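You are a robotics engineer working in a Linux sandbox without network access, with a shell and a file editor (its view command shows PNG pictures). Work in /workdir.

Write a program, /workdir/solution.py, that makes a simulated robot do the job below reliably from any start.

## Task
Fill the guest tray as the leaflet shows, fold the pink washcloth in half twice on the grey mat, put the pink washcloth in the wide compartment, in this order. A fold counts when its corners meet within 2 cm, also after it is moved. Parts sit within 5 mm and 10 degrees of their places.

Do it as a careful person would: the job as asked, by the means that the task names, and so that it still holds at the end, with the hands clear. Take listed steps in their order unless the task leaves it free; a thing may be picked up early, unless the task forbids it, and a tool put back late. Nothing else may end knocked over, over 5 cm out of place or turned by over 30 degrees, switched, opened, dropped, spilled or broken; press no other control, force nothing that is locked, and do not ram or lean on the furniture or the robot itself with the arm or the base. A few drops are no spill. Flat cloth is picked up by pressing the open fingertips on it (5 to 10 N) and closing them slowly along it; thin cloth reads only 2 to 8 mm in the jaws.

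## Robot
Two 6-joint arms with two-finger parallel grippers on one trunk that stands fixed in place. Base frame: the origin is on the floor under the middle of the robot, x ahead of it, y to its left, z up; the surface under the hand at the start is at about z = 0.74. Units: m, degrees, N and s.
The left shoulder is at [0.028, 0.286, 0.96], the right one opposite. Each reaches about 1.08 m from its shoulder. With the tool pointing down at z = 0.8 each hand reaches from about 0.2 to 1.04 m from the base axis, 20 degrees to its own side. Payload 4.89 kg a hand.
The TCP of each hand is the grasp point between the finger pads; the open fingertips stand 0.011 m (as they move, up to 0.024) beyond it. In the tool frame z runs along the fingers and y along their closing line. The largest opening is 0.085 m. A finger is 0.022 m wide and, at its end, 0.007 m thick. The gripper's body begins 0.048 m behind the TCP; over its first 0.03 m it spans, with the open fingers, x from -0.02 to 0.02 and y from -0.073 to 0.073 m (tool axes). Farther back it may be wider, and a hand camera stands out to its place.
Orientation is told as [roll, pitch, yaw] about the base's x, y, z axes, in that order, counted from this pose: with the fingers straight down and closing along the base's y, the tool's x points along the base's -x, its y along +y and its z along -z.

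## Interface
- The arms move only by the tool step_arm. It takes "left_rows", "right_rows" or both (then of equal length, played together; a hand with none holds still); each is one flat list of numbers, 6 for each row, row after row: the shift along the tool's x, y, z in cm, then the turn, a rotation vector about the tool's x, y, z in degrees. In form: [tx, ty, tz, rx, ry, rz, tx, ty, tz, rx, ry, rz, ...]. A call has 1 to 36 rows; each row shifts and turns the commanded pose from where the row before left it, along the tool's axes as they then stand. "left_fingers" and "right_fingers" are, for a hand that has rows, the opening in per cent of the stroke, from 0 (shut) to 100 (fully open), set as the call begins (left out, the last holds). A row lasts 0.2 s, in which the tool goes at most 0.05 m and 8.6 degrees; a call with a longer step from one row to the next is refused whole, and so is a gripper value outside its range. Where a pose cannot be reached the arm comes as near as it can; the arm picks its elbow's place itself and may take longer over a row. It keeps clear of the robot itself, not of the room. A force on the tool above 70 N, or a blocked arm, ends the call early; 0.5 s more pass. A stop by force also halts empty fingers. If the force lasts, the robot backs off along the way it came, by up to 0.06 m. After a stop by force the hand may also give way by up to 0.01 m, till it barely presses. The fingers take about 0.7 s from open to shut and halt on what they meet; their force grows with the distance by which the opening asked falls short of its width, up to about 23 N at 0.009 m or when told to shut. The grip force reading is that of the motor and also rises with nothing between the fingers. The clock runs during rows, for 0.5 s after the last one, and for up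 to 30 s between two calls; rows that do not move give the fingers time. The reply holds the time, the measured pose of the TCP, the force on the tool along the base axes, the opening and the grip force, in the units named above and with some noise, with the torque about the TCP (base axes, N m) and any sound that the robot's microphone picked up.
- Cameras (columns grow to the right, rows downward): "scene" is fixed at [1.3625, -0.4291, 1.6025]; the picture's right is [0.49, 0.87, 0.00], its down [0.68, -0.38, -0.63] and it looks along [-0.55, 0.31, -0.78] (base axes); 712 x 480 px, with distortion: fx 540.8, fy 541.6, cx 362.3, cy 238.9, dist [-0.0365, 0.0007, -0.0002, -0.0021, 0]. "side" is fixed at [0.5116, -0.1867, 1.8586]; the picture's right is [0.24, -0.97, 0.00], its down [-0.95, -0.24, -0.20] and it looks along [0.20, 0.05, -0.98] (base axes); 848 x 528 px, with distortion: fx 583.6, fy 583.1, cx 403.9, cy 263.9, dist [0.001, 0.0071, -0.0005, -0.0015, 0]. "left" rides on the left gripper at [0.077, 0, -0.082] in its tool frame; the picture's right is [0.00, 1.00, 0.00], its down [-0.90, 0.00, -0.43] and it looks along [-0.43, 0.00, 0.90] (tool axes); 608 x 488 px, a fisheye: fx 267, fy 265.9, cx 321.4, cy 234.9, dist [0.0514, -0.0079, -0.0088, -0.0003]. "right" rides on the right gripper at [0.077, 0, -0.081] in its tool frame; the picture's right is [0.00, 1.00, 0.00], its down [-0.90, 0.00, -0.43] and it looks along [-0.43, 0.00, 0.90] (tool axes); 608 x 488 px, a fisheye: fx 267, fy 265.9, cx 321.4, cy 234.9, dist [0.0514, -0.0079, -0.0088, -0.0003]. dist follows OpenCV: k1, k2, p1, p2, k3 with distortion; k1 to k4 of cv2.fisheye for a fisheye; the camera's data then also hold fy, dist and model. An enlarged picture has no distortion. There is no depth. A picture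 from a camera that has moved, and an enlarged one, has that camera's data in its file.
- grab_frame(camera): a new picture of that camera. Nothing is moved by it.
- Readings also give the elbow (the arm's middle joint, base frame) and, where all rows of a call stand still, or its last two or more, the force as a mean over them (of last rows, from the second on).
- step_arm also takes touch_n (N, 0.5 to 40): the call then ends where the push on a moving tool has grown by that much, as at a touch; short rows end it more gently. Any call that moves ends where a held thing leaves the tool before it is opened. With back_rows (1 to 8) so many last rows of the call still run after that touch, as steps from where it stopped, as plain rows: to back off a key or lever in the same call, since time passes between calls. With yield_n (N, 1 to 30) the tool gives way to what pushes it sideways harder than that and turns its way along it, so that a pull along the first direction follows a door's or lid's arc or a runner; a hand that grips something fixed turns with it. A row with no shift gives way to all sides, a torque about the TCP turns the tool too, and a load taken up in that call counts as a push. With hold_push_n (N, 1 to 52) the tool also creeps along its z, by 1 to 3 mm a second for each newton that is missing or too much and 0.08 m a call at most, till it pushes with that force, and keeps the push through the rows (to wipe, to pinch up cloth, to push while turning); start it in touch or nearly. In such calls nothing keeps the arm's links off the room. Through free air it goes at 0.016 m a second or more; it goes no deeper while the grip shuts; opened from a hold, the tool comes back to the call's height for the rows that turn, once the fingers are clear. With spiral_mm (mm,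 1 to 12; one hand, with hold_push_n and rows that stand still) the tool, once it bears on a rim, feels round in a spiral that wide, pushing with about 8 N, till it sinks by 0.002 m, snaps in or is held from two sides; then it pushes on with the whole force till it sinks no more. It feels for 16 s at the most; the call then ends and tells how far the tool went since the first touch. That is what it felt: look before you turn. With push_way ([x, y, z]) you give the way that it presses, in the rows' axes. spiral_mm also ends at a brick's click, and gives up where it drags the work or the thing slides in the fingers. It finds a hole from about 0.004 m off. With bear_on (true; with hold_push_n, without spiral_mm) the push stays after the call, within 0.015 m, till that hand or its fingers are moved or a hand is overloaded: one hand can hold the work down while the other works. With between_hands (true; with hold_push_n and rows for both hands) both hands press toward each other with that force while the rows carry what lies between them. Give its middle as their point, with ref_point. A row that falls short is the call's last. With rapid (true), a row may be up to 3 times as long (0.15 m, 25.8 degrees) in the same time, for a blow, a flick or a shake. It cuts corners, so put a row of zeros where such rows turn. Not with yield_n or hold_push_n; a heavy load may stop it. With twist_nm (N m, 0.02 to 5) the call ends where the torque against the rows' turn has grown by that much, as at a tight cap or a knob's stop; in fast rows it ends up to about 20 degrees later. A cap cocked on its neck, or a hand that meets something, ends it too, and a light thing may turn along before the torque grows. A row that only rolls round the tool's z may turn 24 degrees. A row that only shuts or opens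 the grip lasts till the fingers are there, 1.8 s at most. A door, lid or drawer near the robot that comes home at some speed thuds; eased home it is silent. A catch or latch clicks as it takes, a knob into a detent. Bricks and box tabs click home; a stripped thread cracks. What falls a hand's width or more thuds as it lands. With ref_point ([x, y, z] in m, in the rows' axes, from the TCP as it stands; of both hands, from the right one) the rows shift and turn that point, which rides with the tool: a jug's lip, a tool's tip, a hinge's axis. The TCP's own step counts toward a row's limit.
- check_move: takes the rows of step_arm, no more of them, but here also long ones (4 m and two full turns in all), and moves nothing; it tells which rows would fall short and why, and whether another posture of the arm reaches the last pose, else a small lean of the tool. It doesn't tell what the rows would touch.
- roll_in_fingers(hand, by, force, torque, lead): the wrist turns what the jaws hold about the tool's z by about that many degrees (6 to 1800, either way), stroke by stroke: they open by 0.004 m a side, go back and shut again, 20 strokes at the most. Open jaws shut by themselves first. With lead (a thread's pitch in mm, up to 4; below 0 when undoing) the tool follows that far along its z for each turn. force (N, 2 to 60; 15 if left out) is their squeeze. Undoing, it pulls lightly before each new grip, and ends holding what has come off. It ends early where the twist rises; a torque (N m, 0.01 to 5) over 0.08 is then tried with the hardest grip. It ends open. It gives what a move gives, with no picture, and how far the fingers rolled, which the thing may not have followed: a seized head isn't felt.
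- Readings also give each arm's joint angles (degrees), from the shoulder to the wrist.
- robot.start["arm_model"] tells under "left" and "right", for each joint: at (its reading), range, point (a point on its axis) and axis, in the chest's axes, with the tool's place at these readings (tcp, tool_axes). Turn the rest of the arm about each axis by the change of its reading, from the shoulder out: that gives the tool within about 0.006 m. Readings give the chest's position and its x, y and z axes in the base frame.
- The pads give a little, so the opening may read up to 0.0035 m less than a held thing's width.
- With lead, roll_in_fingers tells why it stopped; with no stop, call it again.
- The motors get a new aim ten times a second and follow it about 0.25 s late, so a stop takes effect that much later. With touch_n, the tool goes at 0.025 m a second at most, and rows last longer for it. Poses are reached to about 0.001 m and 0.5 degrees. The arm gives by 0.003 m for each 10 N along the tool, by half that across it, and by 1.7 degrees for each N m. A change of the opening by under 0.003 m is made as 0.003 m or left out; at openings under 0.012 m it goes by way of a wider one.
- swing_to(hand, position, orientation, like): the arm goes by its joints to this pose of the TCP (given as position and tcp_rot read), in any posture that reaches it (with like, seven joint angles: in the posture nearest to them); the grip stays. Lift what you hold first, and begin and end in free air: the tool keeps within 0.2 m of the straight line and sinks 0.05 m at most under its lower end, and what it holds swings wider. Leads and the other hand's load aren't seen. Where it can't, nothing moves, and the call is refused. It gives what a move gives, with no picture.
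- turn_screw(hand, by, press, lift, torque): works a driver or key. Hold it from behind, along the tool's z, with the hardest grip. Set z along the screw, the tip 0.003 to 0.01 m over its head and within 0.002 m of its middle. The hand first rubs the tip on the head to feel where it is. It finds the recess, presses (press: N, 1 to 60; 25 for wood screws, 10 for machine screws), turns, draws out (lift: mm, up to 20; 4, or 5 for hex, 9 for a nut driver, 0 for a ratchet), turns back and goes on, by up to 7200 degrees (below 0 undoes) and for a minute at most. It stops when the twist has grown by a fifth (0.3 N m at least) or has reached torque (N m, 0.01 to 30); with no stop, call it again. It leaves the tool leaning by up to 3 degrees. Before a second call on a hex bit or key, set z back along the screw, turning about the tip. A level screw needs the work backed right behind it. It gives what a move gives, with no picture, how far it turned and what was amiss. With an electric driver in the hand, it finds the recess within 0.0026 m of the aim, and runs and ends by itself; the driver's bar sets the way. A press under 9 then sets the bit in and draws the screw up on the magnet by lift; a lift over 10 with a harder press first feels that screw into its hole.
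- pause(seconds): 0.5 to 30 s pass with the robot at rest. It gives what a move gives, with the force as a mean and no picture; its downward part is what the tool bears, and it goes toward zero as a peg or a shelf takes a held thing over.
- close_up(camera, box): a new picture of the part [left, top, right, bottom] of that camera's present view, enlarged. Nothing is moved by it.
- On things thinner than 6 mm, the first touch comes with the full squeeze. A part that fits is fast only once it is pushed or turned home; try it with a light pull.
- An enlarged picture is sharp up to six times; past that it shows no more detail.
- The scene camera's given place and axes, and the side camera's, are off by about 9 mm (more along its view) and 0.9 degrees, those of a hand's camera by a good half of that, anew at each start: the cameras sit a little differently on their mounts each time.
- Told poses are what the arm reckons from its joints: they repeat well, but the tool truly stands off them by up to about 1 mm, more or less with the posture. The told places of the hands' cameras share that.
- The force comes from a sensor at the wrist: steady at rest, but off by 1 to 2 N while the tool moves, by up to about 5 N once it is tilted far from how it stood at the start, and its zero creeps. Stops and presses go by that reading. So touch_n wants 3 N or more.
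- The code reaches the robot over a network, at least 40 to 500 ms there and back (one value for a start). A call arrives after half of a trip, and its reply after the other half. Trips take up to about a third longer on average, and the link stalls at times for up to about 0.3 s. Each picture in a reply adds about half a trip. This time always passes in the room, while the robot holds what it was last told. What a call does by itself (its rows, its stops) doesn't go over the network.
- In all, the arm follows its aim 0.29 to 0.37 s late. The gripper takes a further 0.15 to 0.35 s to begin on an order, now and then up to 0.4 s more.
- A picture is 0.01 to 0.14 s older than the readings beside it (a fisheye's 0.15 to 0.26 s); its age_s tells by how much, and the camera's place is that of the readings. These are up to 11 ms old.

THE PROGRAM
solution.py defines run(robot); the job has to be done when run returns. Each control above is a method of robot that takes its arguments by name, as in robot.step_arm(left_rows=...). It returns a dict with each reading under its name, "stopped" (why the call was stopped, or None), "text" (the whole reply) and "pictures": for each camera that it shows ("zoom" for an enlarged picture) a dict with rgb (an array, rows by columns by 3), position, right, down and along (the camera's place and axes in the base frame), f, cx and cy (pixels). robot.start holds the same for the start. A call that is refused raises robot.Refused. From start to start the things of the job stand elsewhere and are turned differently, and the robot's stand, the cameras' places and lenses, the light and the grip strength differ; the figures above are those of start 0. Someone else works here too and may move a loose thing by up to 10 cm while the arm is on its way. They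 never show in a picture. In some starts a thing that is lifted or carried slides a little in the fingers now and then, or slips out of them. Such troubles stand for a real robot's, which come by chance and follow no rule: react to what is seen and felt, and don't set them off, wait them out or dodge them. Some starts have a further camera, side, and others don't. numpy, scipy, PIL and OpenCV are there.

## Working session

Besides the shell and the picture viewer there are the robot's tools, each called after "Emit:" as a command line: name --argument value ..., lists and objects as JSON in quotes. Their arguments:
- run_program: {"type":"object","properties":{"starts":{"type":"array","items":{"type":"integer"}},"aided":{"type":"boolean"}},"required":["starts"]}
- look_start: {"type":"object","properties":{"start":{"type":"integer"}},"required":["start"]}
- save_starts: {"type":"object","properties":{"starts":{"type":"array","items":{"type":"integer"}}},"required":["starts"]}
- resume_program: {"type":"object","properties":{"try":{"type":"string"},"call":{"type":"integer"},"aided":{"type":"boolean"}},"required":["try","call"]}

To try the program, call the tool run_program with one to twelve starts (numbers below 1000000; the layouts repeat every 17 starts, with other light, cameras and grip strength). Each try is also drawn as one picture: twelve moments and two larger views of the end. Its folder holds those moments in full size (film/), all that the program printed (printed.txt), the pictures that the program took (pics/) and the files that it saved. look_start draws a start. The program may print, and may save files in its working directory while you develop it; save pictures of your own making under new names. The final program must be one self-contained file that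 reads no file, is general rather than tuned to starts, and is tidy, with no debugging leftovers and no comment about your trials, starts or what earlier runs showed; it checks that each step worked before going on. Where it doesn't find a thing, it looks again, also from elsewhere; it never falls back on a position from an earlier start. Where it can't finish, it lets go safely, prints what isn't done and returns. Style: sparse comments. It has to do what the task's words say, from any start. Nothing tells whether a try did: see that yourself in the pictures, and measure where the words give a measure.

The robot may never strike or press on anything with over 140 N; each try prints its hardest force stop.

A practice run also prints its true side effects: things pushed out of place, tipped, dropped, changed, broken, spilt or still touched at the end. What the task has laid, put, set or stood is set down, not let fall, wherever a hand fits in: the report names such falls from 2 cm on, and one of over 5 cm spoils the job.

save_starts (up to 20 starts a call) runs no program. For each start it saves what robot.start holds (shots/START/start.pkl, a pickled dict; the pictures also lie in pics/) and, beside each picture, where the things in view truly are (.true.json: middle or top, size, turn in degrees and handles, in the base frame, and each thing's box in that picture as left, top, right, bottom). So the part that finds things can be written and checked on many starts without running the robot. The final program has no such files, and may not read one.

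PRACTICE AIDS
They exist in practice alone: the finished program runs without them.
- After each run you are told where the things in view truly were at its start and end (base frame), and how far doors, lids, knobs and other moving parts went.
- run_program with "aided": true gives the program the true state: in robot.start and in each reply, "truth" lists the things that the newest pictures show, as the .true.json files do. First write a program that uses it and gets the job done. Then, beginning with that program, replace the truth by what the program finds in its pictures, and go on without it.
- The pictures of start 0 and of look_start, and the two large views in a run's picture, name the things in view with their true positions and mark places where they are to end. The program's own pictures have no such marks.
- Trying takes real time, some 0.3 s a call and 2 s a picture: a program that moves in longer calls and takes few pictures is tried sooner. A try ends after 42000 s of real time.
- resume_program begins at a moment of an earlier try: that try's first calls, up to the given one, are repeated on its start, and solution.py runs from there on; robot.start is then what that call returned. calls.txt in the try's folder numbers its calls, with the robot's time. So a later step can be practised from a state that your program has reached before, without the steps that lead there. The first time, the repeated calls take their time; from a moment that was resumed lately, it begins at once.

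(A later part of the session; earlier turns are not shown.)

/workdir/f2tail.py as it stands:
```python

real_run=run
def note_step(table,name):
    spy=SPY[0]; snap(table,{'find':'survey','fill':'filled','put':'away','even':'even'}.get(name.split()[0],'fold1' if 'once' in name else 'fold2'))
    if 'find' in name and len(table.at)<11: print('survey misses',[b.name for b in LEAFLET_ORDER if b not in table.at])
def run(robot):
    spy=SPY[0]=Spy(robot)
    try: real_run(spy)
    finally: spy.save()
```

View /workdir/runs/031_start96/film.png

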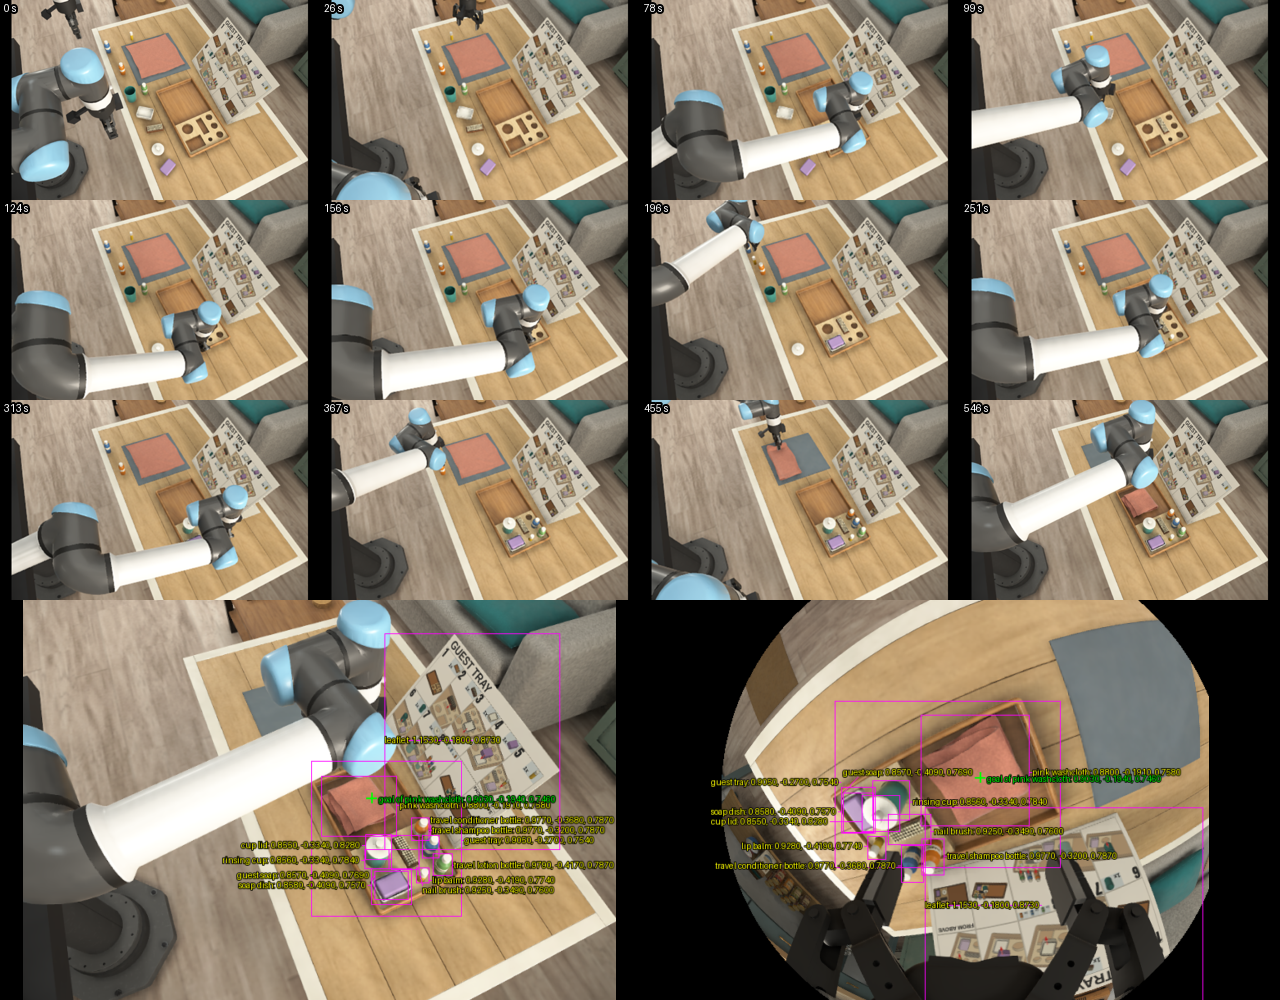

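```bash
cd /workdir && cat dev.sh && wc -l src/*.py dbg.py f2tail.py && cat src/a_base.py src/b_things.py
```

```text
#!/bin/bash
# full dev build (notes, logs)
./mk.sh src/z_run.py f2tail.py
  181 src/a_base.py
  230 src/b_things.py
  194 src/c_vision.py
   58 src/d_finding.py
  132 src/e_rig.py
  316 src/f_table.py
  317 src/g_parts.py
  248 src/h_cloth.py
   33 src/z_run.py
   77 dbg.py
    9 f2tail.py
 1795 total
"""Fill the guest tray as its leaflet shows, fold the washcloth twice and lay it in the tray."""
from collections import namedtuple
from contextlib import suppress
from functools import lru_cache
from itertools import product

import cv2
import numpy as np
from scipy.spatial import ConvexHull
from scipy.spatial.transform import Rotation

UP = np.array([0.0, 0.0, 1.0])
TABLE_Z = 0.74


class Trouble(Exception):
    """A step that could not be done."""


class Mishap(Trouble):
    """A step went wrong, but may be tried again after a new look."""


# ---------------------------------------------------------------- geometry

def vec(*parts):
    return np.hstack(parts).astype(float)


def unit(v):
    return v / np.maximum(np.linalg.norm(v, axis=-1, keepdims=True), 1e-12)


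def turn(degrees):
    return Rotation.from_rotvec(np.radians(degrees)).as_matrix()


def turn_of(matrix):
    return np.degrees(Rotation.from_matrix(matrix).as_rotvec())


def wrap(degrees, period=360.0):
    return (degrees + period / 2) % period - period / 2


def frame(position=(0, 0, 0), axes=None, yaw=0.0):
    pose = np.eye(4)
    pose[:3, :3] = turn(UP * yaw) if axes is None else axes
    pose[:3, 3] = position
    return pose


def place_of(pose):
    return pose[:3, 3].copy()


def yaw_of(pose):
    return np.degrees(np.arctan2(pose[1, 0], pose[0, 0]))


def lean_of(pose):
    return np.degrees(np.arccos(np.clip(pose[2, 2], -1, 1)))


def lies(pose):
    return int(lean_of(pose) > 45)


def shifted(pose, by):
    return frame(pose[:3, 3] + by, pose[:3, :3])


def nudged(pose, step):
    """The pose after a shift (m) and a turn (degrees) in its own axes."""
    return pose @ frame(step[:3], turn(step[3:]))


def step_between(start, end):
    step = inverse(start) @ end
    return vec(place_of(step), turn_of(step[:3, :3]))


def spread(x=(0,), y=(0,), z=(0,), about_x=(0,), about_y=(0,)):
    """The steps for all combinations of some shifts and turns."""
    return np.array(list(product(x, y, z, about_x, about_y, [0])), float)


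def carry(pose, points):
    return np.asarray(points) @ pose[:3, :3].T + pose[:3, 3]


def inverse(pose):
    return frame(-pose[:3, :3].T @ pose[:3, 3], pose[:3, :3].T)


def ring(radius, z, x=0.0, y=0.0, count=40):
    a = np.arange(count) * 2 * np.pi / count
    return np.column_stack([x + radius * np.cos(a), y + radius * np.sin(a), np.full(count, z)])


def oblong(length, width, z, corner=0.0, x=0.0, y=0.0):
    a = np.radians(np.add.outer([0, 90, 180, 270], np.linspace(0, 90, 5) if corner else [45]))
    side = np.array([[1, 1], [-1, 1], [-1, -1], [1, -1]])[:, None]
    xy = side * [length / 2 - corner, width / 2 - corner] + corner * np.dstack([np.cos(a), np.sin(a)])
    xy = xy.reshape(-1, 2) + [x, y]
    return np.column_stack([xy, np.full(len(xy), z)])


def lathe(*profile):
    return np.vstack([ring(radius, z) for radius, z in profile])


def block(length, width, foot, top, corner=0.0, edge=0.0):
    layers = []
    for a in np.radians([0, 30, 60, 90]) if edge else [0.0]:
        inset, rise = edge * (1 - np.cos(a)), edge * (1 - np.sin(a))
        for z in (foot + rise, top - rise):
            layers.append(oblong(length - 2 * inset, width - 2 * inset, z, corner and max(corner - inset, 1e-4)))
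    return np.vstack(layers)


def box(xs, ys, zs):
    return np.array([[x, y, z] for x in xs for y in ys for z in zs], float)


def patch(length, width, z):
    return box(np.arange(-length / 2, length / 2 + 1e-4, 0.002), np.arange(-width / 2, width / 2 + 1e-4, 0.002), [z])


def resample(loop, spacing, image=None):
    """Points on a closed line, evenly spaced on it or on its image, with its direction there."""
    step, image = np.roll(loop, -1, axis=0) - loop, loop if image is None else image
    lengths = np.linalg.norm(np.roll(image, -1, axis=0) - image, axis=1)
    ends = np.cumsum(lengths)
    at = np.arange(spacing / 2, ends[-1], spacing)
    k = np.searchsorted(ends, at)
    return loop[k] + step[k] * (1 - (ends[k] - at) / lengths[k])[:, None], unit(step)[k]


class Solid:
    """The convex hull of some points, and the paints on it."""

    def __init__(self, points, *paints):
        hull = ConvexHull(points)
        self.points, self.paints = points[hull.vertices], paints
        self.planes = np.unique(hull.equations.round(6), axis=0)

    def hides(self, points, eye, grow):
        """Which of the points have the solid between them and the eye."""
        depth = points @ self.planes[:, :3].T + self.planes[:, 3] - grow
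        rate = (eye - points) @ self.planes[:, :3].T
        at = -depth / np.where(np.abs(rate) < 1e-12, 1e-12, rate)
        enter = np.where(rate < 0, at, 0).max(axis=1)
        leave = np.where(rate >= 0, at, 1).min(axis=1)
        return np.maximum(enter, 0) < np.minimum(leave, 1)


class Shape:
    """Convex parts, whose outlines show in a picture, and lines that show where they are not hidden."""

    def __init__(self, parts=(), lines=()):
        self.parts, self.lines = parts, list(lines)

    def hides(self, pose, points, eye, grow):
        back = inverse(pose)
        points, eye = carry(back, points), carry(back, eye)
        hidden = np.zeros(len(points), bool)
        for part in self.parts:
            hidden |= part.hides(points, eye, grow)
        return hidden

    def edges(self, pose, view, spacing):
        """Points, so many pixels apart, on the edges that the view can show; and their directions. In the shape's axes."""
        loops = list(self.lines)
        for part in self.parts:
            pixels = view.project(carry(pose, part.points)).astype(np.float32)
            loops.append(part.points[cv2.convexHull(pixels, returnPoints=False)[:, 0]])
        points, ways = (np.vstack(a) for a in zip(*(resample(loop, spacing, view.project(carry(pose, loop)))
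                                                    for loop in loops)))
        keep = ~self.hides(pose, carry(pose, points), view.eye, -0.0003)
        return points[keep], ways[keep]


# ---------------------------------------------------------------- the things

def outside(a, b):
    """Signed distance from a corner, given those from its two sides."""
    return np.hypot(np.maximum(a, 0), np.maximum(b, 0)) + np.minimum(np.maximum(a, b), 0)


class Looks:
    """What to search a plan for: level outlines, painted places, and the turns that look different."""

    def __init__(self, outlines, paints=(), yaws=(0,), least=0.2):
        self.outlines, self.paints, self.yaws, self.least = outlines, paints, yaws, least


def looks_from_above(shape, pose):
    outlines, paints = [], []
    for part in shape.parts:
        points = carry(pose, part.points)
        outline = points[ConvexHull(points[:, :2]).vertices] * [1, 1, 0] + UP * pose[2, 3]
        middle = (points.min(axis=0) + points.max(axis=0)) / 2
        outlines.append(outline)
        paints.append((part.paints[0], middle + patch(*0.5 * np.ptp(points[:, :2], axis=0), 0.4 * np.ptp(points[:, 2]))))
    return Looks(outlines, paints, range(0, 360, 12), 0.12)


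class Body:
    """A thing's shape and looks, and its bulk as prisms (length, width, corner, foot, top, x, y)."""

    def __init__(self, name, shape, looks, bulk):
        self.name, self.shape, self.looks = name, shape, looks
        self.bulk = [tuple(b) + (0, 0)[len(b) - 5:] for b in bulk]
        self.height = max(b[4] for b in bulk)
        self.skin = np.vstack([
            resample(oblong(length, width, z, corner, x, y), 0.008)[0]
            for length, width, corner, foot, top, x, y in self.bulk for z in np.linspace(foot, top, 3)])

    def gaps(self, pose, points):
        local = carry(inverse(pose), points)
        gaps = np.inf
        for length, width, corner, foot, top, x, y in self.bulk:
            a = np.abs(local[..., 0] - x) - length / 2 + corner
            b = np.abs(local[..., 1] - y) - width / 2 + corner
            side = outside(a, b) - corner
            gaps = np.minimum(gaps, outside(side, np.maximum(foot - local[..., 2], local[..., 2] - top)))
        return gaps


# The fingertips' height on a part, its width there, and the yaw of the closing line unless it is round.
Hold = namedtuple("Hold", "height width across", defaults=[None])


class Part(Body):
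    """A thing that goes into the tray.

    seat: its place in the tray's axes; entry: how far above that it first meets its hole.
    holds: best first. rests: the ways it may be found, each as its pose and its looks over a spot of the table.
    surround: what hides its foot there. perches: steps from the seat to where one side has caught on the rim.
    """

    def __init__(self, name, shape, looks, bulk, seat, entry, holds):
        super().__init__(name, shape, looks, bulk)
        self.seat, self.entry, self.holds = frame(seat), entry, [Hold(*hold) for hold in holds]
        self.round = self.holds[0].across is None
        self.middle = UP * self.height / 2
        self.surround = Shape([Solid(block(0.3, 0.3, -0.05, entry - 0.001))])
        self.perches = [vec(uphill * slide + UP * entry / 2, np.cross(uphill, UP) * min(np.degrees(entry / width), 15))
                        for axis, width in zip(np.eye(3), bulk[0][:2]) for uphill in (axis, -axis)
                        for slide in (0.003, 0.007)]
        self.rests = [(frame(), looks)]
        if self.height > bulk[0][0] and self.round:
            lying = frame((-self.height / 2, 0, bulk[0][0] / 2), turn([0, 90, 0]))
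            self.rests.append((lying, looks_from_above(shape, lying)))


def column(width, foot, top):
    return width, width, width / 2, foot, top


FLOOR, INSERT_TOP, RIM = 0.006, 0.020, 0.028
WELL = INSERT_TOP - FLOOR


# Lightness, redness and blueness against the table's wood, and how far each may differ.
PAINTS = {
    "white": ((0.3, -0.14, 0.22), (0.25, 0.06, 0.07)), "bristles": ((0.0, -0.1, 0.11), (0.4, 0.04, 0.05)),
    "orange": ((-0.2, 0.26, -0.32), (0.3, 0.08, 0.13)), "blue": ((-0.17, -0.38, 0.47), (0.3, 0.13, 0.12)),
    "green": ((-0.2, -0.35, -0.1), (0.3, 0.11, 0.12)), "yellow": ((-0.2, 0.03, -0.62), (0.35, 0.08, 0.2)),
    "teal": ((-0.8, -0.8, 0.22), (0.55, 0.3, 0.12)), "purple": ((0.1, 0.0, 0.5), (0.35, 0.07, 0.1)),
    "brown": ((-0.6, 0.16, 0.04), (0.35, 0.12, 0.12)), "pink": ((-0.2, 0.24, 0.12), (0.45, 0.1, 0.07)),
    "grey": ((-0.2, -0.21, 0.28), (0.35, 0.09, 0.09))}
HALF_TURN = range(0, 180, 10)


def bottle(name, paint, along):
    shape = Shape([Solid(lathe((0.014, 0), (0.015, 0.001), (0.015, 0.0237)), paint),
                   Solid(lathe((0.0152, 0.0237), (0.0152, 0.056), (0.014, 0.059), (0.0082, 0.0678)), paint, "white"),
                   Solid(lathe((0.00955, 0.0683), (0.00955, 0.081), (0.0085, 0.082)), "white")],
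                  [ring(0.0152, 0.0315), ring(0.0152, 0.0467)])
    looks = Looks([ring(0.0093, 0.08)], [("white", patch(0.008, 0.008, 0.08)), (paint, ring(0.012, 0.058))])
    return Part(name, shape, looks, [column(0.030, 0, 0.061), column(0.019, 0.061, 0.082)], (along, 0.070, FLOOR),
                WELL, [(0.036, 0.030), (0.044, 0.030), (0.068, 0.0186)])


BRUSH = Part("nail brush",
             Shape([Solid(block(0.080, 0.028, 0, 0.014, 0.003, 0.003), "brown"),
                    Solid(np.vstack([oblong(0.069, 0.021, 0.014), oblong(0.0705, 0.0216, 0.028, 0.001)]), "bristles")],
                   [ring(0.0026, 0.028, x, y, 12)[1::2] for x in (-0.033, 0.033) for y in (-0.009, -0.003, 0.003, 0.009)]),
             Looks([oblong(0.080, 0.028, 0.012)],
                   [("bristles", patch(0.068, 0.016, 0.026)), ("brown", resample(oblong(0.078, 0.026, 0.006), 0.002)[0])],
                   HALF_TURN),
             [(0.080, 0.028, 0.002, 0, 0.028)], (0.079, 0.018, FLOOR), WELL, [(0.016, 0.023, 90)])
DISH = Part("soap dish",
            Shape([Solid(np.vstack([block(0.053, 0.075, 0, 0.003, 0.005, 0.001),
                                    block(0.054, 0.076, 0.020, 0.022, 0.005, 0.0007)]), "white")],
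                  [oblong(0.0484, 0.0704, 0.022, 0.002)]),
            Looks([oblong(0.054, 0.076, 0.02, 0.005)], [("white", patch(0.048, 0.070, 0.02))], HALF_TURN, 0.48),
            [(0.054, 0.076, 0.005, 0, 0.022)], (0.138, -0.052, FLOOR), WELL, [(0.0155, 0.054, 0), (0.008, 0.076, 90)])
SOAP = Part("guest soap",
            Shape([Solid(block(0.042, 0.064, 0, 0.022, 0.0055, 0.0055), "purple")]),
            Looks([oblong(0.042, 0.064, 0.016, 0.005)], [("purple", patch(0.036, 0.058, 0.02))], HALF_TURN, 0.4),
            [(0.042, 0.064, 0.005, 0, 0.022)], (0.138, -0.052, FLOOR + 0.012), 0.010,
            [(0.011, 0.042, 0), (0.006, 0.064, 90)])
BALM = Part("lip balm",
            Shape([Solid(lathe((0.0083, 0), (0.0083, 0.0378)), "yellow"),
                   Solid(lathe((0.0085, 0.0378), (0.0085, 0.055), (0.0075, 0.056)), "white")]),
            Looks([ring(0.0085, 0.054)],
                  [("white", patch(0.008, 0.008, 0.054)), ("yellow", patch(0.008, 0.008, 0.002))]),
            [column(0.017, 0, 0.056)], (0.151, 0.018, FLOOR), WELL, [(0.032, 0.017), (0.042, 0.017)])
CUP = Part("rinsing cup",
           Shape([Solid(lathe((0.0237, 0), (0.0247, 0.001), (0.0274, 0.0744), (0.0268, 0.075)), "teal")],
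                 [ring(0.0243, 0.075)]),
           Looks([ring(0.0265, 0.074)], [("teal", ring(0.023, 0.074))], least=0.4),
           [column(0.055, 0, 0.075)], (0.063, -0.052, FLOOR), WELL, [(0.048, 0.054), (0.058, 0.054)])
LID = Part("cup lid",
           Shape([Solid(lathe((0.021, 0), (0.021, 0.0064)), "white"),
                  Solid(lathe((0.0276, 0.0064), (0.028, 0.0068), (0.028, 0.0106), (0.0276, 0.011)), "white"),
                  Solid(lathe((0.008, 0.011), (0.008, 0.026), (0.007, 0.027)), "white")]),
           Looks([ring(0.028, 0.01)], [("white", patch(0.036, 0.036, 0.01))], least=0.55),
           [column(0.056, 0, 0.011), column(0.016, 0.011, 0.027)], (0.063, -0.052, FLOOR + 0.069), 0.006,
           [(0.013, 0.016)])
SHAMPOO = bottle("shampoo bottle", "orange", 0.053)
CONDITIONER = bottle("conditioner bottle", "blue", 0.101)
LOTION = bottle("lotion bottle", "green", 0.149)
LEAFLET_ORDER = [BRUSH, DISH, SOAP, BALM, CUP, LID, LOTION, CONDITIONER, SHAMPOO]

HOLES = [ring(0.016, INSERT_TOP, *p.seat[:2, 3]) for p in (SHAMPOO, CONDITIONER, LOTION)] + [
    ring(0.0095, INSERT_TOP, *BALM.seat[:2, 3]), ring(0.026, INSERT_TOP, *CUP.seat[:2, 3]),
    oblong(0.082, 0.030, INSERT_TOP, 0, *BRUSH.seat[:2, 3]), oblong(0.056, 0.078, INSERT_TOP, 0, *DISH.seat[:2, 3])]
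INSERT_MIDDLE = vec(0.101, 0, INSERT_TOP)
COMPARTMENT_MIDDLE = vec(-0.076, 0, FLOOR)
TRAY = Body("guest tray", Shape(lines=HOLES),
            Looks(HOLES + [oblong(0.370, 0.214, INSERT_TOP)], yaws=range(0, 360, 3), least=0.4),
            [(0.370, 0.214, 0, 0, FLOOR), (0.152, 0.2, 0, 0, INSERT_TOP, 0.101, 0),
             (0.370, 0.008, 0, 0, RIM, 0, 0.103), (0.370, 0.008, 0, 0, RIM, 0, -0.103),
             (0.008, 0.214, 0, 0, RIM, 0.181, 0), (0.008, 0.214, 0, 0, RIM, -0.181, 0)])
MAT_SIDE, MAT_TOP = 0.308, 0.003
MAT = Body("grey mat", Shape([Solid(block(MAT_SIDE, MAT_SIDE, 0, MAT_TOP))]),
           Looks([oblong(MAT_SIDE, MAT_SIDE, MAT_TOP)],
                 [("grey", resample(oblong(MAT_SIDE - 0.014, MAT_SIDE - 0.014, MAT_TOP), 0.003)[0])], range(-44, 46, 2)),
           [(MAT_SIDE, MAT_SIDE, 0, 0, MAT_TOP)])


# ---------------------------------------------------------------- the robot's build

STROKE, LONGEST = 0.085, 0.810
DOWN = np.diag([-1.0, 1.0, -1.0])
SIDE = {"left": 1, "right": -1}


def other(hand):
    return "left" if hand == "right" else "right"


def shoulder(hand):
    return vec(0.06, 0.42 * SIDE[hand], 0.96)


def tool_axes(yaw=0.0, tilt=0.0):
    """Fingers down, turned by yaw, then tilted about their closing line away from the camera's side."""
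    return turn(UP * yaw) @ turn([0, -tilt, 0]) @ DOWN


def wrist_joints(hand, pose):
    """For a pose of the tool: the middle of the wrist, the end of the forearm and the elbow's axis."""
    wrist = place_of(pose) - 0.2421 * pose[:3, 2]
    x, y, _ = wrist - shoulder(hand)
    heading = np.arctan2(y, x) + SIDE[hand] * np.arcsin(min(0.134 / np.hypot(x, y), 1))
    across = vec(-np.sin(heading), np.cos(heading), 0)
    return wrist, wrist - 0.1 * unit(np.cross(pose[:3, 2], across)), across


def posture(hand, pose):
    """Distance from the shoulder to the end of the forearm and the last joint's angle, for a pose of the tool."""
    wrist, forearm, across = wrist_joints(hand, pose)
    link, reach = wrist - forearm, forearm - shoulder(hand)
    return (np.linalg.norm(reach - across * (across @ reach)),
            np.degrees(np.arctan2(link @ -pose[:3, 1], link @ -pose[:3, 0])))


def reachable(hand, pose, spare=0.0):
    span, roll = posture(hand, pose)
    return 0.3 < span < LONGEST - spare and abs(roll) < 168


def tip_length(opening):
    """How far the fingertips stand beyond the TCP."""
    return np.sqrt(0.0575 ** 2 - (opening / 2 - 0.0057) ** 2) - 0.033


def finger_boxes(opening):
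    inner, tip = opening / 2, tip_length(opening)
    one = [((-0.011, 0.011), (inner, inner + 0.0075), (tip - 0.038, tip)),
           ((-0.008, 0.008), (inner, inner + 0.014), (tip - 0.038, tip - 0.008)),
           ((-0.0195, 0.0195), (inner, inner + 0.016), (tip - 0.056, tip - 0.038)),
           ((-0.014, 0.014), (inner, inner + 0.032), (tip - 0.060, tip - 0.042)),
           ((-0.020, 0.020), (inner, max(inner + 0.032, 0.068)), (-0.095, tip - 0.060)),
           ((-0.020, 0.020), (0, 0.045), (-0.095, -0.046))]
    return one + [(xs, (-ys[1], -ys[0]), zs) for xs, ys, zs in one]


WRIST_BOXES = [((-0.054, 0.04), (-0.04, 0.04), (-0.16, -0.076)), ((0.04, 0.103), (-0.016, 0.016), (-0.115, -0.075))]


@lru_cache(None)
def hand_skin(opening):
    """Points on the gripper, its wrist and its camera, in the tool's axes."""
    return np.vstack([box(*(np.linspace(a, b, 2 + int((b - a) / 0.016)) for a, b in spans))
                      for spans in finger_boxes(opening) + WRIST_BOXES])
```

```bash
cd /workdir && cat src/h_cloth.py
```

```text
# ---------------------------------------------------------------- the washcloth

AHEAD, LEFT = np.eye(3)[:2]
FLAT, HALVED, QUARTERED = (0.26, 0.26), (0.132, 0.265), (0.138, 0.134)
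LAST_FOOTHOLD = MAT_SIDE / 2 - 0.006


def corner(outline, x, y):
    """The outline's corner toward a diagonal; where layers differ, as far out as any of them reaches."""
    outward = outline * [x, y, 0]
    near = np.linalg.norm(outward - outward[outward.sum(axis=1).argmax()], axis=1) < 0.018
    return outward[near].max(axis=0) * [x, y, 0]


def edge(outline, at, out, half=0.011):
    """How far out the outline reaches within a finger's width of the line through a point."""
    return (outline[np.abs((outline - at) @ np.cross(UP, out)) < half] @ out).max()


def foothold(rim, gap):
    """How far out the outer finger comes down: beside the cloth's rim, but not against the side of the mat."""
    return rim + gap if rim > MAT_SIDE / 2 + 0.02 else min(rim + gap, LAST_FOOTHOLD)


def measures(outline, size):
    """Whether the outline is a rectangle of about that depth and width."""
    far_left, far_right, near_right, near_left = (corner(outline, *way) for way in ((1, 1), (1, -1), (-1, -1), (-1, 1)))
    sides = np.linalg.norm([[far_left - near_left, far_left - far_right],
                            [far_right - near_right, near_left - near_right]], axis=2)
    note_sides(sides)
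    return np.abs(sides - size).max() < 0.025


class Folder:
    """Works in the mat's axes (x away from the robot, y to its left, z from the table up), later in the tray's."""

    def __init__(self, rig, table):
        self.rig, self.table = rig, table
        self.axes, self.skew, self.bottom_corner = frame(), 0.0, None

    @staticmethod
    def squared(pose, period, yaw=0):
        return frame(vec(pose[:2, 3], TABLE_Z), yaw=wrap(yaw_of(pose) + yaw, period))

    def outline(self, view, middle, half, height):
        """The outline of the largest pink patch around a point, taken to lie at that height."""
        middle = carry(self.axes, middle)[:2]
        plan = Plan([view], middle - half, middle + half, 0.001)
        mask = cv2.morphologyEx((plan.layer(height, "pink") > 0.5).astype(np.uint8), cv2.MORPH_OPEN, np.ones((3, 3)))
        loops = cv2.findContours(mask, cv2.RETR_EXTERNAL, cv2.CHAIN_APPROX_NONE)[0]
        if not loops or max(map(cv2.contourArea, loops)) < 600:
            raise Mishap("the washcloth is not in sight")
        columns, rows = max(loops, key=cv2.contourArea)[:, 0].T
        return carry(inverse(self.axes), plan.points(height)[rows, columns]) * [1, 1, 0]

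    def glance(self, hand, middle, half, height):
        view = self.rig.look(hand, carry(self.axes, middle + oblong(2 * half, 2 * half, height)))
        outline = self.outline(view, middle, half, height)
        note_cloth("glance", self, outline, view)
        return outline

    def survey(self, hand, middle, size, height):
        """The outline of the whole cloth, which has to be of that size; if it isn't, another look is taken."""
        half = max(size) / 2 + 0.05
        for yaw, farther in ((0, 0), (25, 0.06), (-25, 0.06)):
            target = carry(self.axes, middle)
            pose = viewpoint(target, 0.2 + 0.8 * half + farther, yaw_of(self.axes) + yaw, 0)
            self.table.travel(hand, within_reach(hand, pose, target), -1, STROKE, rest=3)
            outline = self.glance(hand, middle, half + farther, height)
            if measures(outline, size):
                return outline
            middle = outline.mean(axis=0)
        raise Trouble("the washcloth does not lie as it should")

    def tool(self, hand, tip, out, lean, opening=0.0, level=False):
        """Fingertips at a point, closing along out, the outer finger lower by lean; tilted as the reach needs."""
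        axes = turn(np.cross(UP, out) * lean) @ tool_axes(-90 if out[0] else 0)
        poses = [self.axes @ frame(tip, turn(out * tilt) @ axes) @ frame(-UP * tip_length(opening))
                 for tilt in sorted(range(-24, 25), key=abs)]
        if level:
            return next((pose for pose in poses if reachable(hand, pose, 0.004)), poses[0])
        return within_reach(hand, poses[0], carry(self.axes, tip))

    def tip(self, hand):
        return carry(inverse(self.axes) @ self.rig.pose(hand), UP * tip_length(self.rig.opening(hand)))

    def hover(self, spots, out, opening, lean):
        table = self.table
        self.rig.go({hand: [table.aloft(hand, self.rig.pose(hand)),
                            table.aloft(hand, self.tool(hand, spot, out, lean, opening, True))]
                     for hand, spot in spots.items()}, openings=dict.fromkeys(spots, opening), rest=3)

    def work_jaws(self, hands, way, openings, **options):
        """Take the jaws through some openings, moving the hands so that the finger opposite to way stays put."""
        rig, way = self.rig, self.axes[:3, :3] @ way
        for before, after in zip(openings, openings[1:]):
            poses = {hand: shifted(rig.pose(hand), way * (after - before) / 2) for hand in hands}
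            paths = {hand: [within_reach(hand, pose, carry(pose, UP * tip_length(after)), 0)] * 2
                     for hand, pose in poses.items()}
            stop = rig.play(paths, dict.fromkeys(hands, after), **options)
            if stop and "hold_push_n" in options:
                raise Mishap(stop)

    def pinch(self, spots, out, opening, lean, steps, thickness):
        """Press the open fingertips on the cloth's edge and close them; with steps, the inner one stays put."""
        rig = self.rig
        tools = {hand: self.tool(hand, spot, out, lean, opening, True) for hand, spot in spots.items()}
        rig.go({hand: [shifted(tool, UP * 0.03), tool @ frame(-UP * 0.004 - UP * 0.001 * lean)]
                for hand, tool in tools.items()})
        rig.play({hand: [rig.pose(hand)] * 7 for hand in spots}, hold_push_n=7)
        note_cloth("press", self)
        self.work_jaws(spots, out, np.linspace(opening, 0.008, steps + 1), hold_push_n=7)
        rig.play({hand: [rig.pose(hand)] * (2 if steps else 5) for hand in spots}, dict.fromkeys(spots, 0), hold_push_n=7)
        note_cloth("shut", self)
        if not all(thickness[0] < rig.opening(hand) < thickness[1] for hand in spots):
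            self.release(spots, out, opening)
            raise Mishap("the washcloth was not pinched")

    def draw(self, tips, out, waypoints, step=0.025, rest=1):
        """Carry the held edge: the waypoints are (way outward from the tips, height, lean)."""
        self.rig.go({hand: [self.tool(hand, tip + out * way + UP * height, out, lean) for way, height, lean in waypoints]
                     for hand, tip in tips.items()}, step, rest=rest)
        if any(self.rig.opening(hand) < 0.0015 for hand in tips):
            raise Mishap("the washcloth slipped out")

    def release(self, hands, way, opening):
        """Let the pinched flap unroll along way while the other finger stays on the cloth, then rise."""
        rig = self.rig
        note_cloth("down", self)
        self.work_jaws(hands, way, np.linspace(max(map(rig.opening, hands)), opening, 4))
        note_cloth("open", self)
        rig.go({hand: [within_reach(hand, shifted(rig.pose(hand), UP * 0.09))] for hand in hands}, 0.02)
        note_cloth("away", self)

    def first_fold(self):
        """Both hands draw the cloth nearer by its near corners, then lay those on the far ones.

        The top layer goes a little to the right, as the second fold will push it out to the left.
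        """
        self.axes, out, opening, inset = self.squared(self.table.at[MAT], 90), -AHEAD, 0.04, 0.02

        def spot(outline, side):
            at = corner(outline, -1, side) - LEFT * side * inset
            return vec(opening / 2 - foothold(edge(outline, at, out), 0.006), at[1], 0.006)

        whole = self.survey("left", UP * 0, FLAT, 0.006)
        spots = {hand: spot(whole, side) for hand, side in SIDE.items()}
        self.hover(spots, out, opening, 4)
        flaps = {}
        for hand, side in SIDE.items():
            outline = self.glance(hand, corner(whole, -1, side), 0.05, 0.006)
            if np.linalg.norm(corner(outline, -1, side) - corner(whole, -1, side)) > 0.015:
                raise Mishap("the washcloth has been moved")
            spots[hand] = spot(outline, side)
            flaps[hand] = spots[hand][0] + opening / 2 - corner(outline, -1, side)[0]
        self.pinch(spots, out, opening, 4, 0, (0.002, 0.009))
        half = np.linalg.norm(self.tip("left") - self.tip("right")) / 2
        tips = {hand: vec(-0.008, 0.006 + side * half, 0) for hand, side in SIDE.items()}
        start = np.mean([spot[0] for spot in spots.values()])
        self.draw(tips, out, [(-0.005 - start, 0.06, 4), (0.186, 0.12, 4)], rest=3)
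        note_cloth("dragged", self)
        far = {hand: corner(self.glance(hand, tips[hand] + LEFT * side * inset, 0.055, 0.006), 1, side)
               for hand, side in SIDE.items()}
        middle, along = (far["left"] + far["right"]) / 2 - LEFT * PRM['shift'], unit(far["left"] - far["right"])
        tips = {hand: middle + along * side * half + out * (flaps[hand] + PRM['flap1'] + PRM['side1'] * side) for hand, side in SIDE.items()}
        self.skew = far["right"][0] - far["left"][0]
        self.draw(tips, out, [(0.1, 0.125, 10), (0, PRM['z1'], 20)])
        self.release(SIDE, -out, 0.06)

    def second_fold(self):
        """The left hand draws the doubled cloth to the left, then lays its left edge on its right one."""
        out, opening, inset = LEFT, 0.048, 0.06
        outline = self.survey("left", AHEAD * -0.07, HALVED, 0.009)
        far_left = corner(outline, 1, 1)
        overhang = np.clip(far_left[1] - corner(outline, 1, -1)[1] - FLAT[1], 0, 0.015)
        spot = far_left - AHEAD * inset
        rim = edge(outline, spot, out)
        inner = foothold(rim, 0.006) - opening
        spots, flap = {"left": vec(spot[0], inner + opening / 2, 0.007)}, rim - inner
        self.hover(spots, out, opening, 8)
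        self.pinch(spots, out, opening, 8, 4, (0.005, 0.014))
        right = -edge(outline, spot, -out)
        tips = {"left": vec(spot[0], max(right + 0.008, self.room_for_hand() - MAT_SIDE / 2), 0)}
        self.draw(tips, out, [(inner - right, 0.022, 8)], 0.02)
        note_cloth("dragged", self)
        self.draw(tips, out, [(inner - right - 0.03, 0.075, 4), (0.135, 0.12, 0)], rest=3)
        far_right = corner(self.glance("left", tips["left"] + vec(inset - 0.02, -0.02, 0), 0.06, 0.017), 1, -1)
        tips = {"left": vec(spot[0] + self.skew + PRM['x2'], far_right[1] + overhang + flap + PRM['flap2'], 0)}
        self.draw(tips, out, [(0, PRM['z2'], 10)])
        self.release(tips, -out, 0.066)
        self.bottom_corner = far_right

    def even_up(self):
        """Stroke the top half along till its free corner stands just beyond the bottom one; moving draws it back."""
        for _ in range(5):
            outline = self.survey("left", self.bottom_corner + vec(-0.06, 0.06, 0), QUARTERED, 0.02)
            off = self.bottom_corner[1] - PRM['proud'] - corner(outline, 1, -1)[1]
            if abs(off) < 0.0023:
                return
            self.stroke("left", self.bottom_corner + vec(-0.062, 0.09 if off > 0 else 0.04, 0.021),
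                        LEFT * np.sign(off) * min(0.003 + 1.5 * abs(off), 0.012))
        if abs(off) > 0.01:
            raise Trouble("the washcloth's corners do not meet")

    def stroke(self, hand, start, slide):
        tool = self.tool(hand, start, LEFT, 0, 0.02, True)
        tool = shifted(tool, UP * 0.011 * abs(tool[2, 0]))
        self.rig.go({hand: [shifted(tool, UP * 0.07), shifted(tool, UP * 0.025)]}, openings={hand: 0.02}, rest=0)
        self.rig.go({hand: [tool]}, 0.008)
        tool = shifted(tool, self.axes[:3, :3] @ slide)
        self.rig.go({hand: [tool]}, 0.003)
        self.rig.go({hand: [shifted(tool, UP * 0.07)]}, 0.02)
        note_cloth("stroke", self)

    def room_for_hand(self):
        """How far in from the mat's right side the cloth has to lie for the right hand to take it there."""
        for margin in np.arange(0.03, 0.15, 0.005):
            tool = self.tool("right", vec(-0.06, margin + 0.022 - MAT_SIDE / 2, 0.01), -LEFT, 12, 0.062, True)
            if self.table.clearance(carry(tool, hand_skin(0.062)), MAT) > 0.015:
                break
        return margin

    def put_away(self):
        """The right hand takes the stack by its open side and draws it, toward the robot, into the compartment."""
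        table, out, opening = self.table, -LEFT, PRM['open3']
        self.axes = self.squared(table.at[MAT], 90)
        table.look_at_tray()
        outline = self.survey("right", vec(-0.07, self.room_for_hand() - 0.085, 0), QUARTERED, 0.018)
        spot = corner(outline, 1, -1) - AHEAD * 0.05
        spot[1] = opening / 2 - foothold(edge(outline, spot, out), 0.008)
        spots, tips = {"right": spot + UP * 0.01}, {"right": spot}
        self.hover(spots, out, opening, 12)
        self.pinch(spots, out, opening, 12, 4, (0.009, 0.02))
        compartment = self.squared(table.at[TRAY] @ frame(COMPARTMENT_MIDDLE), 180, 90)
        behind = compartment[1, 3] < table.at[TRAY][1, 3]
        height = table.safe_height() + 0.11 - TABLE_Z if behind else 0.17
        self.draw(tips, out, [(-0.045, 0.09, 12), (-0.06, height, 15)])
        note_cloth("up", self)
        self.axes, out = compartment, -AHEAD
        tips = {"right": LEFT * -0.013}
        self.draw(tips, out, [(-0.09, height, 20)], 0.03)
        self.draw(tips, out, [(-0.09, 0.125, 20), (-0.045, 0.1, 15), (-0.005, 0.065, 12)], 0.02, 0)
        self.draw(tips, out, [(0.015, PRM['z3'] * 0.7 + 0.018, 12), (0.028, PRM['z3'], 12)], 0.01)
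        self.release(tips, out, opening - 0.006)
        if np.abs(self.survey("right", UP * 0, QUARTERED, 0.02)).max() > 0.105:
            raise Trouble("the washcloth hangs over the compartment's rim")
```

```bash
cd /workdir && cat src/z_run.py dbg.py f2tail.py q4.py
```

```text
# ---------------------------------------------------------------- the job

def attempt(table, step):
    for _ in range(3):
        try:
            return step()
        except Mishap as mishap:
            print(f"Looking again: {mishap}")
            table.let_go()
    raise Trouble("three attempts at it went wrong")


def run(robot):
    rig = Rig(robot)
    table = Table(rig)
    folder = Folder(rig, table)
    to_do = {"find the things": table.survey,
             "fill the tray": Filler(rig, table).fill,
             "fold the washcloth once": folder.first_fold,
             "fold it again": folder.second_fold,
             "even up its corners": folder.even_up,
             "put it in the wide compartment": folder.put_away}
    try:
        for name in list(to_do):
            attempt(table, to_do[name])
            note_step(table, name)
            del to_do[name]
    except Trouble as trouble:
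        print(f"Stopped: {trouble}. Not done: {', '.join(to_do)}.")
    with suppress(Trouble):
        table.let_go()


# ---- development harness
import pickle, time
class Spy:
    def __init__(s,robot):
        s.r=robot; s.start=robot.start; s.Refused=robot.Refused; s.log=[]; s.st=robot.start; s.truth={}; s.tag=''; s.n=0; s.t0=time.time(); s.note(robot.start)
    def note(s,r):
        for t in r.get('truth') or []: s.truth[t['name'].replace('travel ','')]=t
    def __getattr__(s,name):
        def f(**kw):
            r=getattr(s.r,name)(**kw); s.note(r); s.n+=1
            if 't' in r: s.st=r
            if r.get('stopped'): log('   [%d] stopped: %s'%(s.n,r['stopped'][:150]),'as much as was asked' not in r['stopped'] and 'sank' not in r['stopped'])
            for p in (r.get('pictures') or {}).values():
                s.log.append(dict(cam=kw.get('camera'),tag=s.tag,n=s.n,pic=p,st={k:v for k,v in s.st.items() if k not in('pictures','text','truth','arm_model')},truth=r.get('truth')))
            return r
        return f
    def tpose(s,name):
        t=s.truth[name]
        if 'top' in t: return frame(t['top'][:2]+[TABLE_Z],yaw=t['yaw'])
        return frame(t['centre'][:2]+[t['foot_top_z'][0]],yaw=t['yaw'])
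    def aim(s,cam,pt,half,tag=''):
        c=s.cams[cam] if hasattr(s,'cams') and 'cams' in s.__dict__ else s.start['pictures'][cam]
        d=np.array(pt)-c['position']; z=d@c['along']; u=c['cx']+c['f']*(d@c['right'])/z; v=c['cy']+c['f']*(d@c['down'])/z
        w=c['f']*half/z; H,W=c['rgb'].shape[:2]; s.tag=tag
        return s.close_up(camera=cam,box=[int(x) for x in (max(0,u-w*W/H),max(0,v-w),min(W,u+w*W/H),min(H,v+w))])
    def save(s):
        pickle.dump(s.log,open('log.pkl','wb')); print('real %.0f s, calls %d'%(time.time()-s.t0,s.n))
SPY=[None]; LOUD=()
def log(t,loud):
    open('notes.txt','a').write(t+'\n')
    if loud: print(t.split(' l(')[0].split(' r(')[0])
def note(tag,body,pose,value,extra=None):
    spy=SPY[0]; t=spy.truth.get(body.name); txt=''
    if t and isinstance(extra,View) and 'centre' in t:
        mid=carry(pose,UP*t['size'][2]/2); e=(mid-np.array(t['centre']))*1e3
        txt='err %4.1f %4.1f %4.1f'%tuple(e)
        if not getattr(body,'round',False): txt+=' yaw %.1f'%wrap(yaw_of(pose)-t['yaw'],180)
        txt+=' lean %.1f/%s z %s'%(lean_of(pose),t['tilt'],t['foot_top_z'][0])
    if isinstance(extra,View):
        l=spy.log[-1]; l['tag']+=' '+tag; l.setdefault('over',[]).append((body.name,pose)); l['mount']=extra.camera.mount.copy(); l['wood']=extra.camera.wood
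    odd=tag in('spiral','slid','examined','moved') or (tag in('at','held','seated') and value<.8) or (tag=='review' and value>.015)
    if tag=='rest': txt='score %.2f lean %d'%(extra,lean_of(pose))
    elif isinstance(extra,View) and t and 'centre' in t and tag=='held' and np.abs(e).max()>4: odd=1
    log('[%d] t%.0f %s %s %.3f %s'%(spy.n,spy.st['t'],body.name.split()[0 if 'bottle' in body.name else 1][:5],tag,value,txt),odd)
PRM=dict(shift=.007,flap1=.003,side1=.002,z1=.02,flap2=.007,proud=.0035,z2=.03,x2=-.003,open3=.064,z3=.032)
def note_sides(s): log('   sides %s'%(s*1e3).round().astype(int).ravel().tolist(),0)
def note_cloth(tag,F,outline=None,view=None):
    spy=SPY[0]; t=spy.truth.get('pink washcloth'); txt=''; st=spy.st
    if t:
        c=np.array(t['own_corners']); c=carry(inverse(F.axes),c); d=np.linalg.norm(c[:,None,:2]-c[None,:,:2],axis=2).max()
        txt=' '.join('(%d %d %d)'%tuple(x) for x in (c*1000).round())+' top %d'%((t['top_z']-.74)*1e3)+(' SPREAD %d'%(d*1e3) if d<.1 else '')
    if outline is not None:
        txt+=' est '+' '.join('(%d %d)'%tuple((p*1e3).round()[:2]) for p in (outline if len(outline)==1 else [corner(outline,*k) for k in ((-1,1),(-1,-1),(1,-1),(1,1))]))
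        l=spy.log[-1]; l['tag']+=' '+tag; l['outline']=outline; l['axes']=F.axes; l['mount']=view.camera.mount.copy(); l['wood']=view.camera.wood
    else:
        for h in SIDE:
            p=F.tip(h)
            if p[2]<.26: txt+=' %s(%d %d %d) w%.1f F%s'%(h[0],*(p*1e3).round(),st[h+'_opening']*1e3,np.round(st[h+'_wrist_force']).astype(int).tolist())
        if tag in SHOTS and t: spy.aim('scene',np.array(t['centre'])+[0,0,.01],.12,tag)
    log('[%d] t%.0f %s %s'%(spy.n,st['t'],tag,txt),tag in LOUD)
SHOTS=()
def snap(table,tag):
    spy=SPY[0]
    s=dict(n=spy.n,cams={h:(c.mount.tolist(),[float(x) for x in c.wood]) for h,c in table.rig.cameras.items()},at={b.name:p.tolist() for b,p in table.at.items()},seated=[b.name for b in table.seated],trodden=[t[::9].tolist() for t in table.trodden])
    open('state_%s.py'%tag,'w').write('\nSTATE=%r\n'%s); log('STATE %s call %d'%(tag,spy.n),0)
def restore(robot):
    spy=SPY[0]=Spy(robot); pics={}
    for c in ('scene','left','right'):
        r=robot.grab_frame(camera=c); spy.note(r); pics[c]=r['pictures'][c]
    spy.n=STATE['n']+3; spy.start=dict(robot.start); spy.start['pictures']=pics
    rig=Rig(spy); table=Table(rig); by={b.name:b for b in [TRAY,MAT]+LEAFLET_ORDER}
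    for h,(m,w) in STATE['cams'].items(): rig.cameras[h].mount[:]=m; rig.cameras[h].wood=np.array(w,np.float32)
    table.at={by[n]:np.array(p) for n,p in STATE['at'].items()}; table.seated=[by[n] for n in STATE['seated']]; table.trodden=[np.array(t) for t in STATE.get('trodden',[])]
    return spy,rig,table
def note_found(f): pass

real_run=run
def note_step(table,name):
    spy=SPY[0]; snap(table,{'find':'survey','fill':'filled','put':'away','even':'even'}.get(name.split()[0],'fold1' if 'once' in name else 'fold2'))
    if 'find' in name and len(table.at)<11: print('survey misses',[b.name for b in LEAFLET_ORDER if b not in table.at])
def run(robot):
    spy=SPY[0]=Spy(robot)
    try: real_run(spy)
    finally: spy.save()
import re,glob,sys,pickle,numpy as np
from data import *
G=load_src(); globals().update(G)
R=[]
for run in sys.argv[1:]:
  for d in sorted(glob.glob('runs/%s_*'%run)):
    L=pickle.load(open(d+'/log.pkl','rb')); gl=[l for l in L if 'outline' in l]
    for k,l in enumerate(gl):
        t=[t for t in l['truth'] if 'washcloth' in t['name']]
        if not t: continue
        c=carry(inverse(l['axes']),np.array(t[0]['own_corners']))[[2,1,0,3]]*1e3
        if np.ptp(c[:,:2],axis=0).max()>35: continue
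        o=l['outline']*1e3; comp=abs(l['axes'][1,3]-gl[0]['axes'][1,3])>.05
        out=-AHEAD if comp else -LEFT; lat=np.cross(UP,out)
        sgn=np.sign((c[0]-o.mean(0))@lat); side=(o@lat*sgn).max(); mid=(o@lat).max()/2+(o@lat).min()/2
        rims=[edge(o,lat*sgn*(side-k),out,11) for k in (20,65,110)]; sp=[edge(o,lat*sgn*(side-k),-out,11) for k in (20,65,110)]
        oo=c@out
        R.append([comp,oo[2]-oo[0],oo[2]-oo[1],oo[2]]+rims+sp)
        print(d[5:],k,'comp' if comp else 'mat ','o',(oo-oo[0])[1:].round().astype(int),'rim-L3',(np.array(rims)-oo[2]).round().astype(int),'t',(np.array(rims)+sp).round().astype(int),'L1+spine',round(oo[0]+sp[1]))
np.save('q4.npy',np.array(R,float))
```

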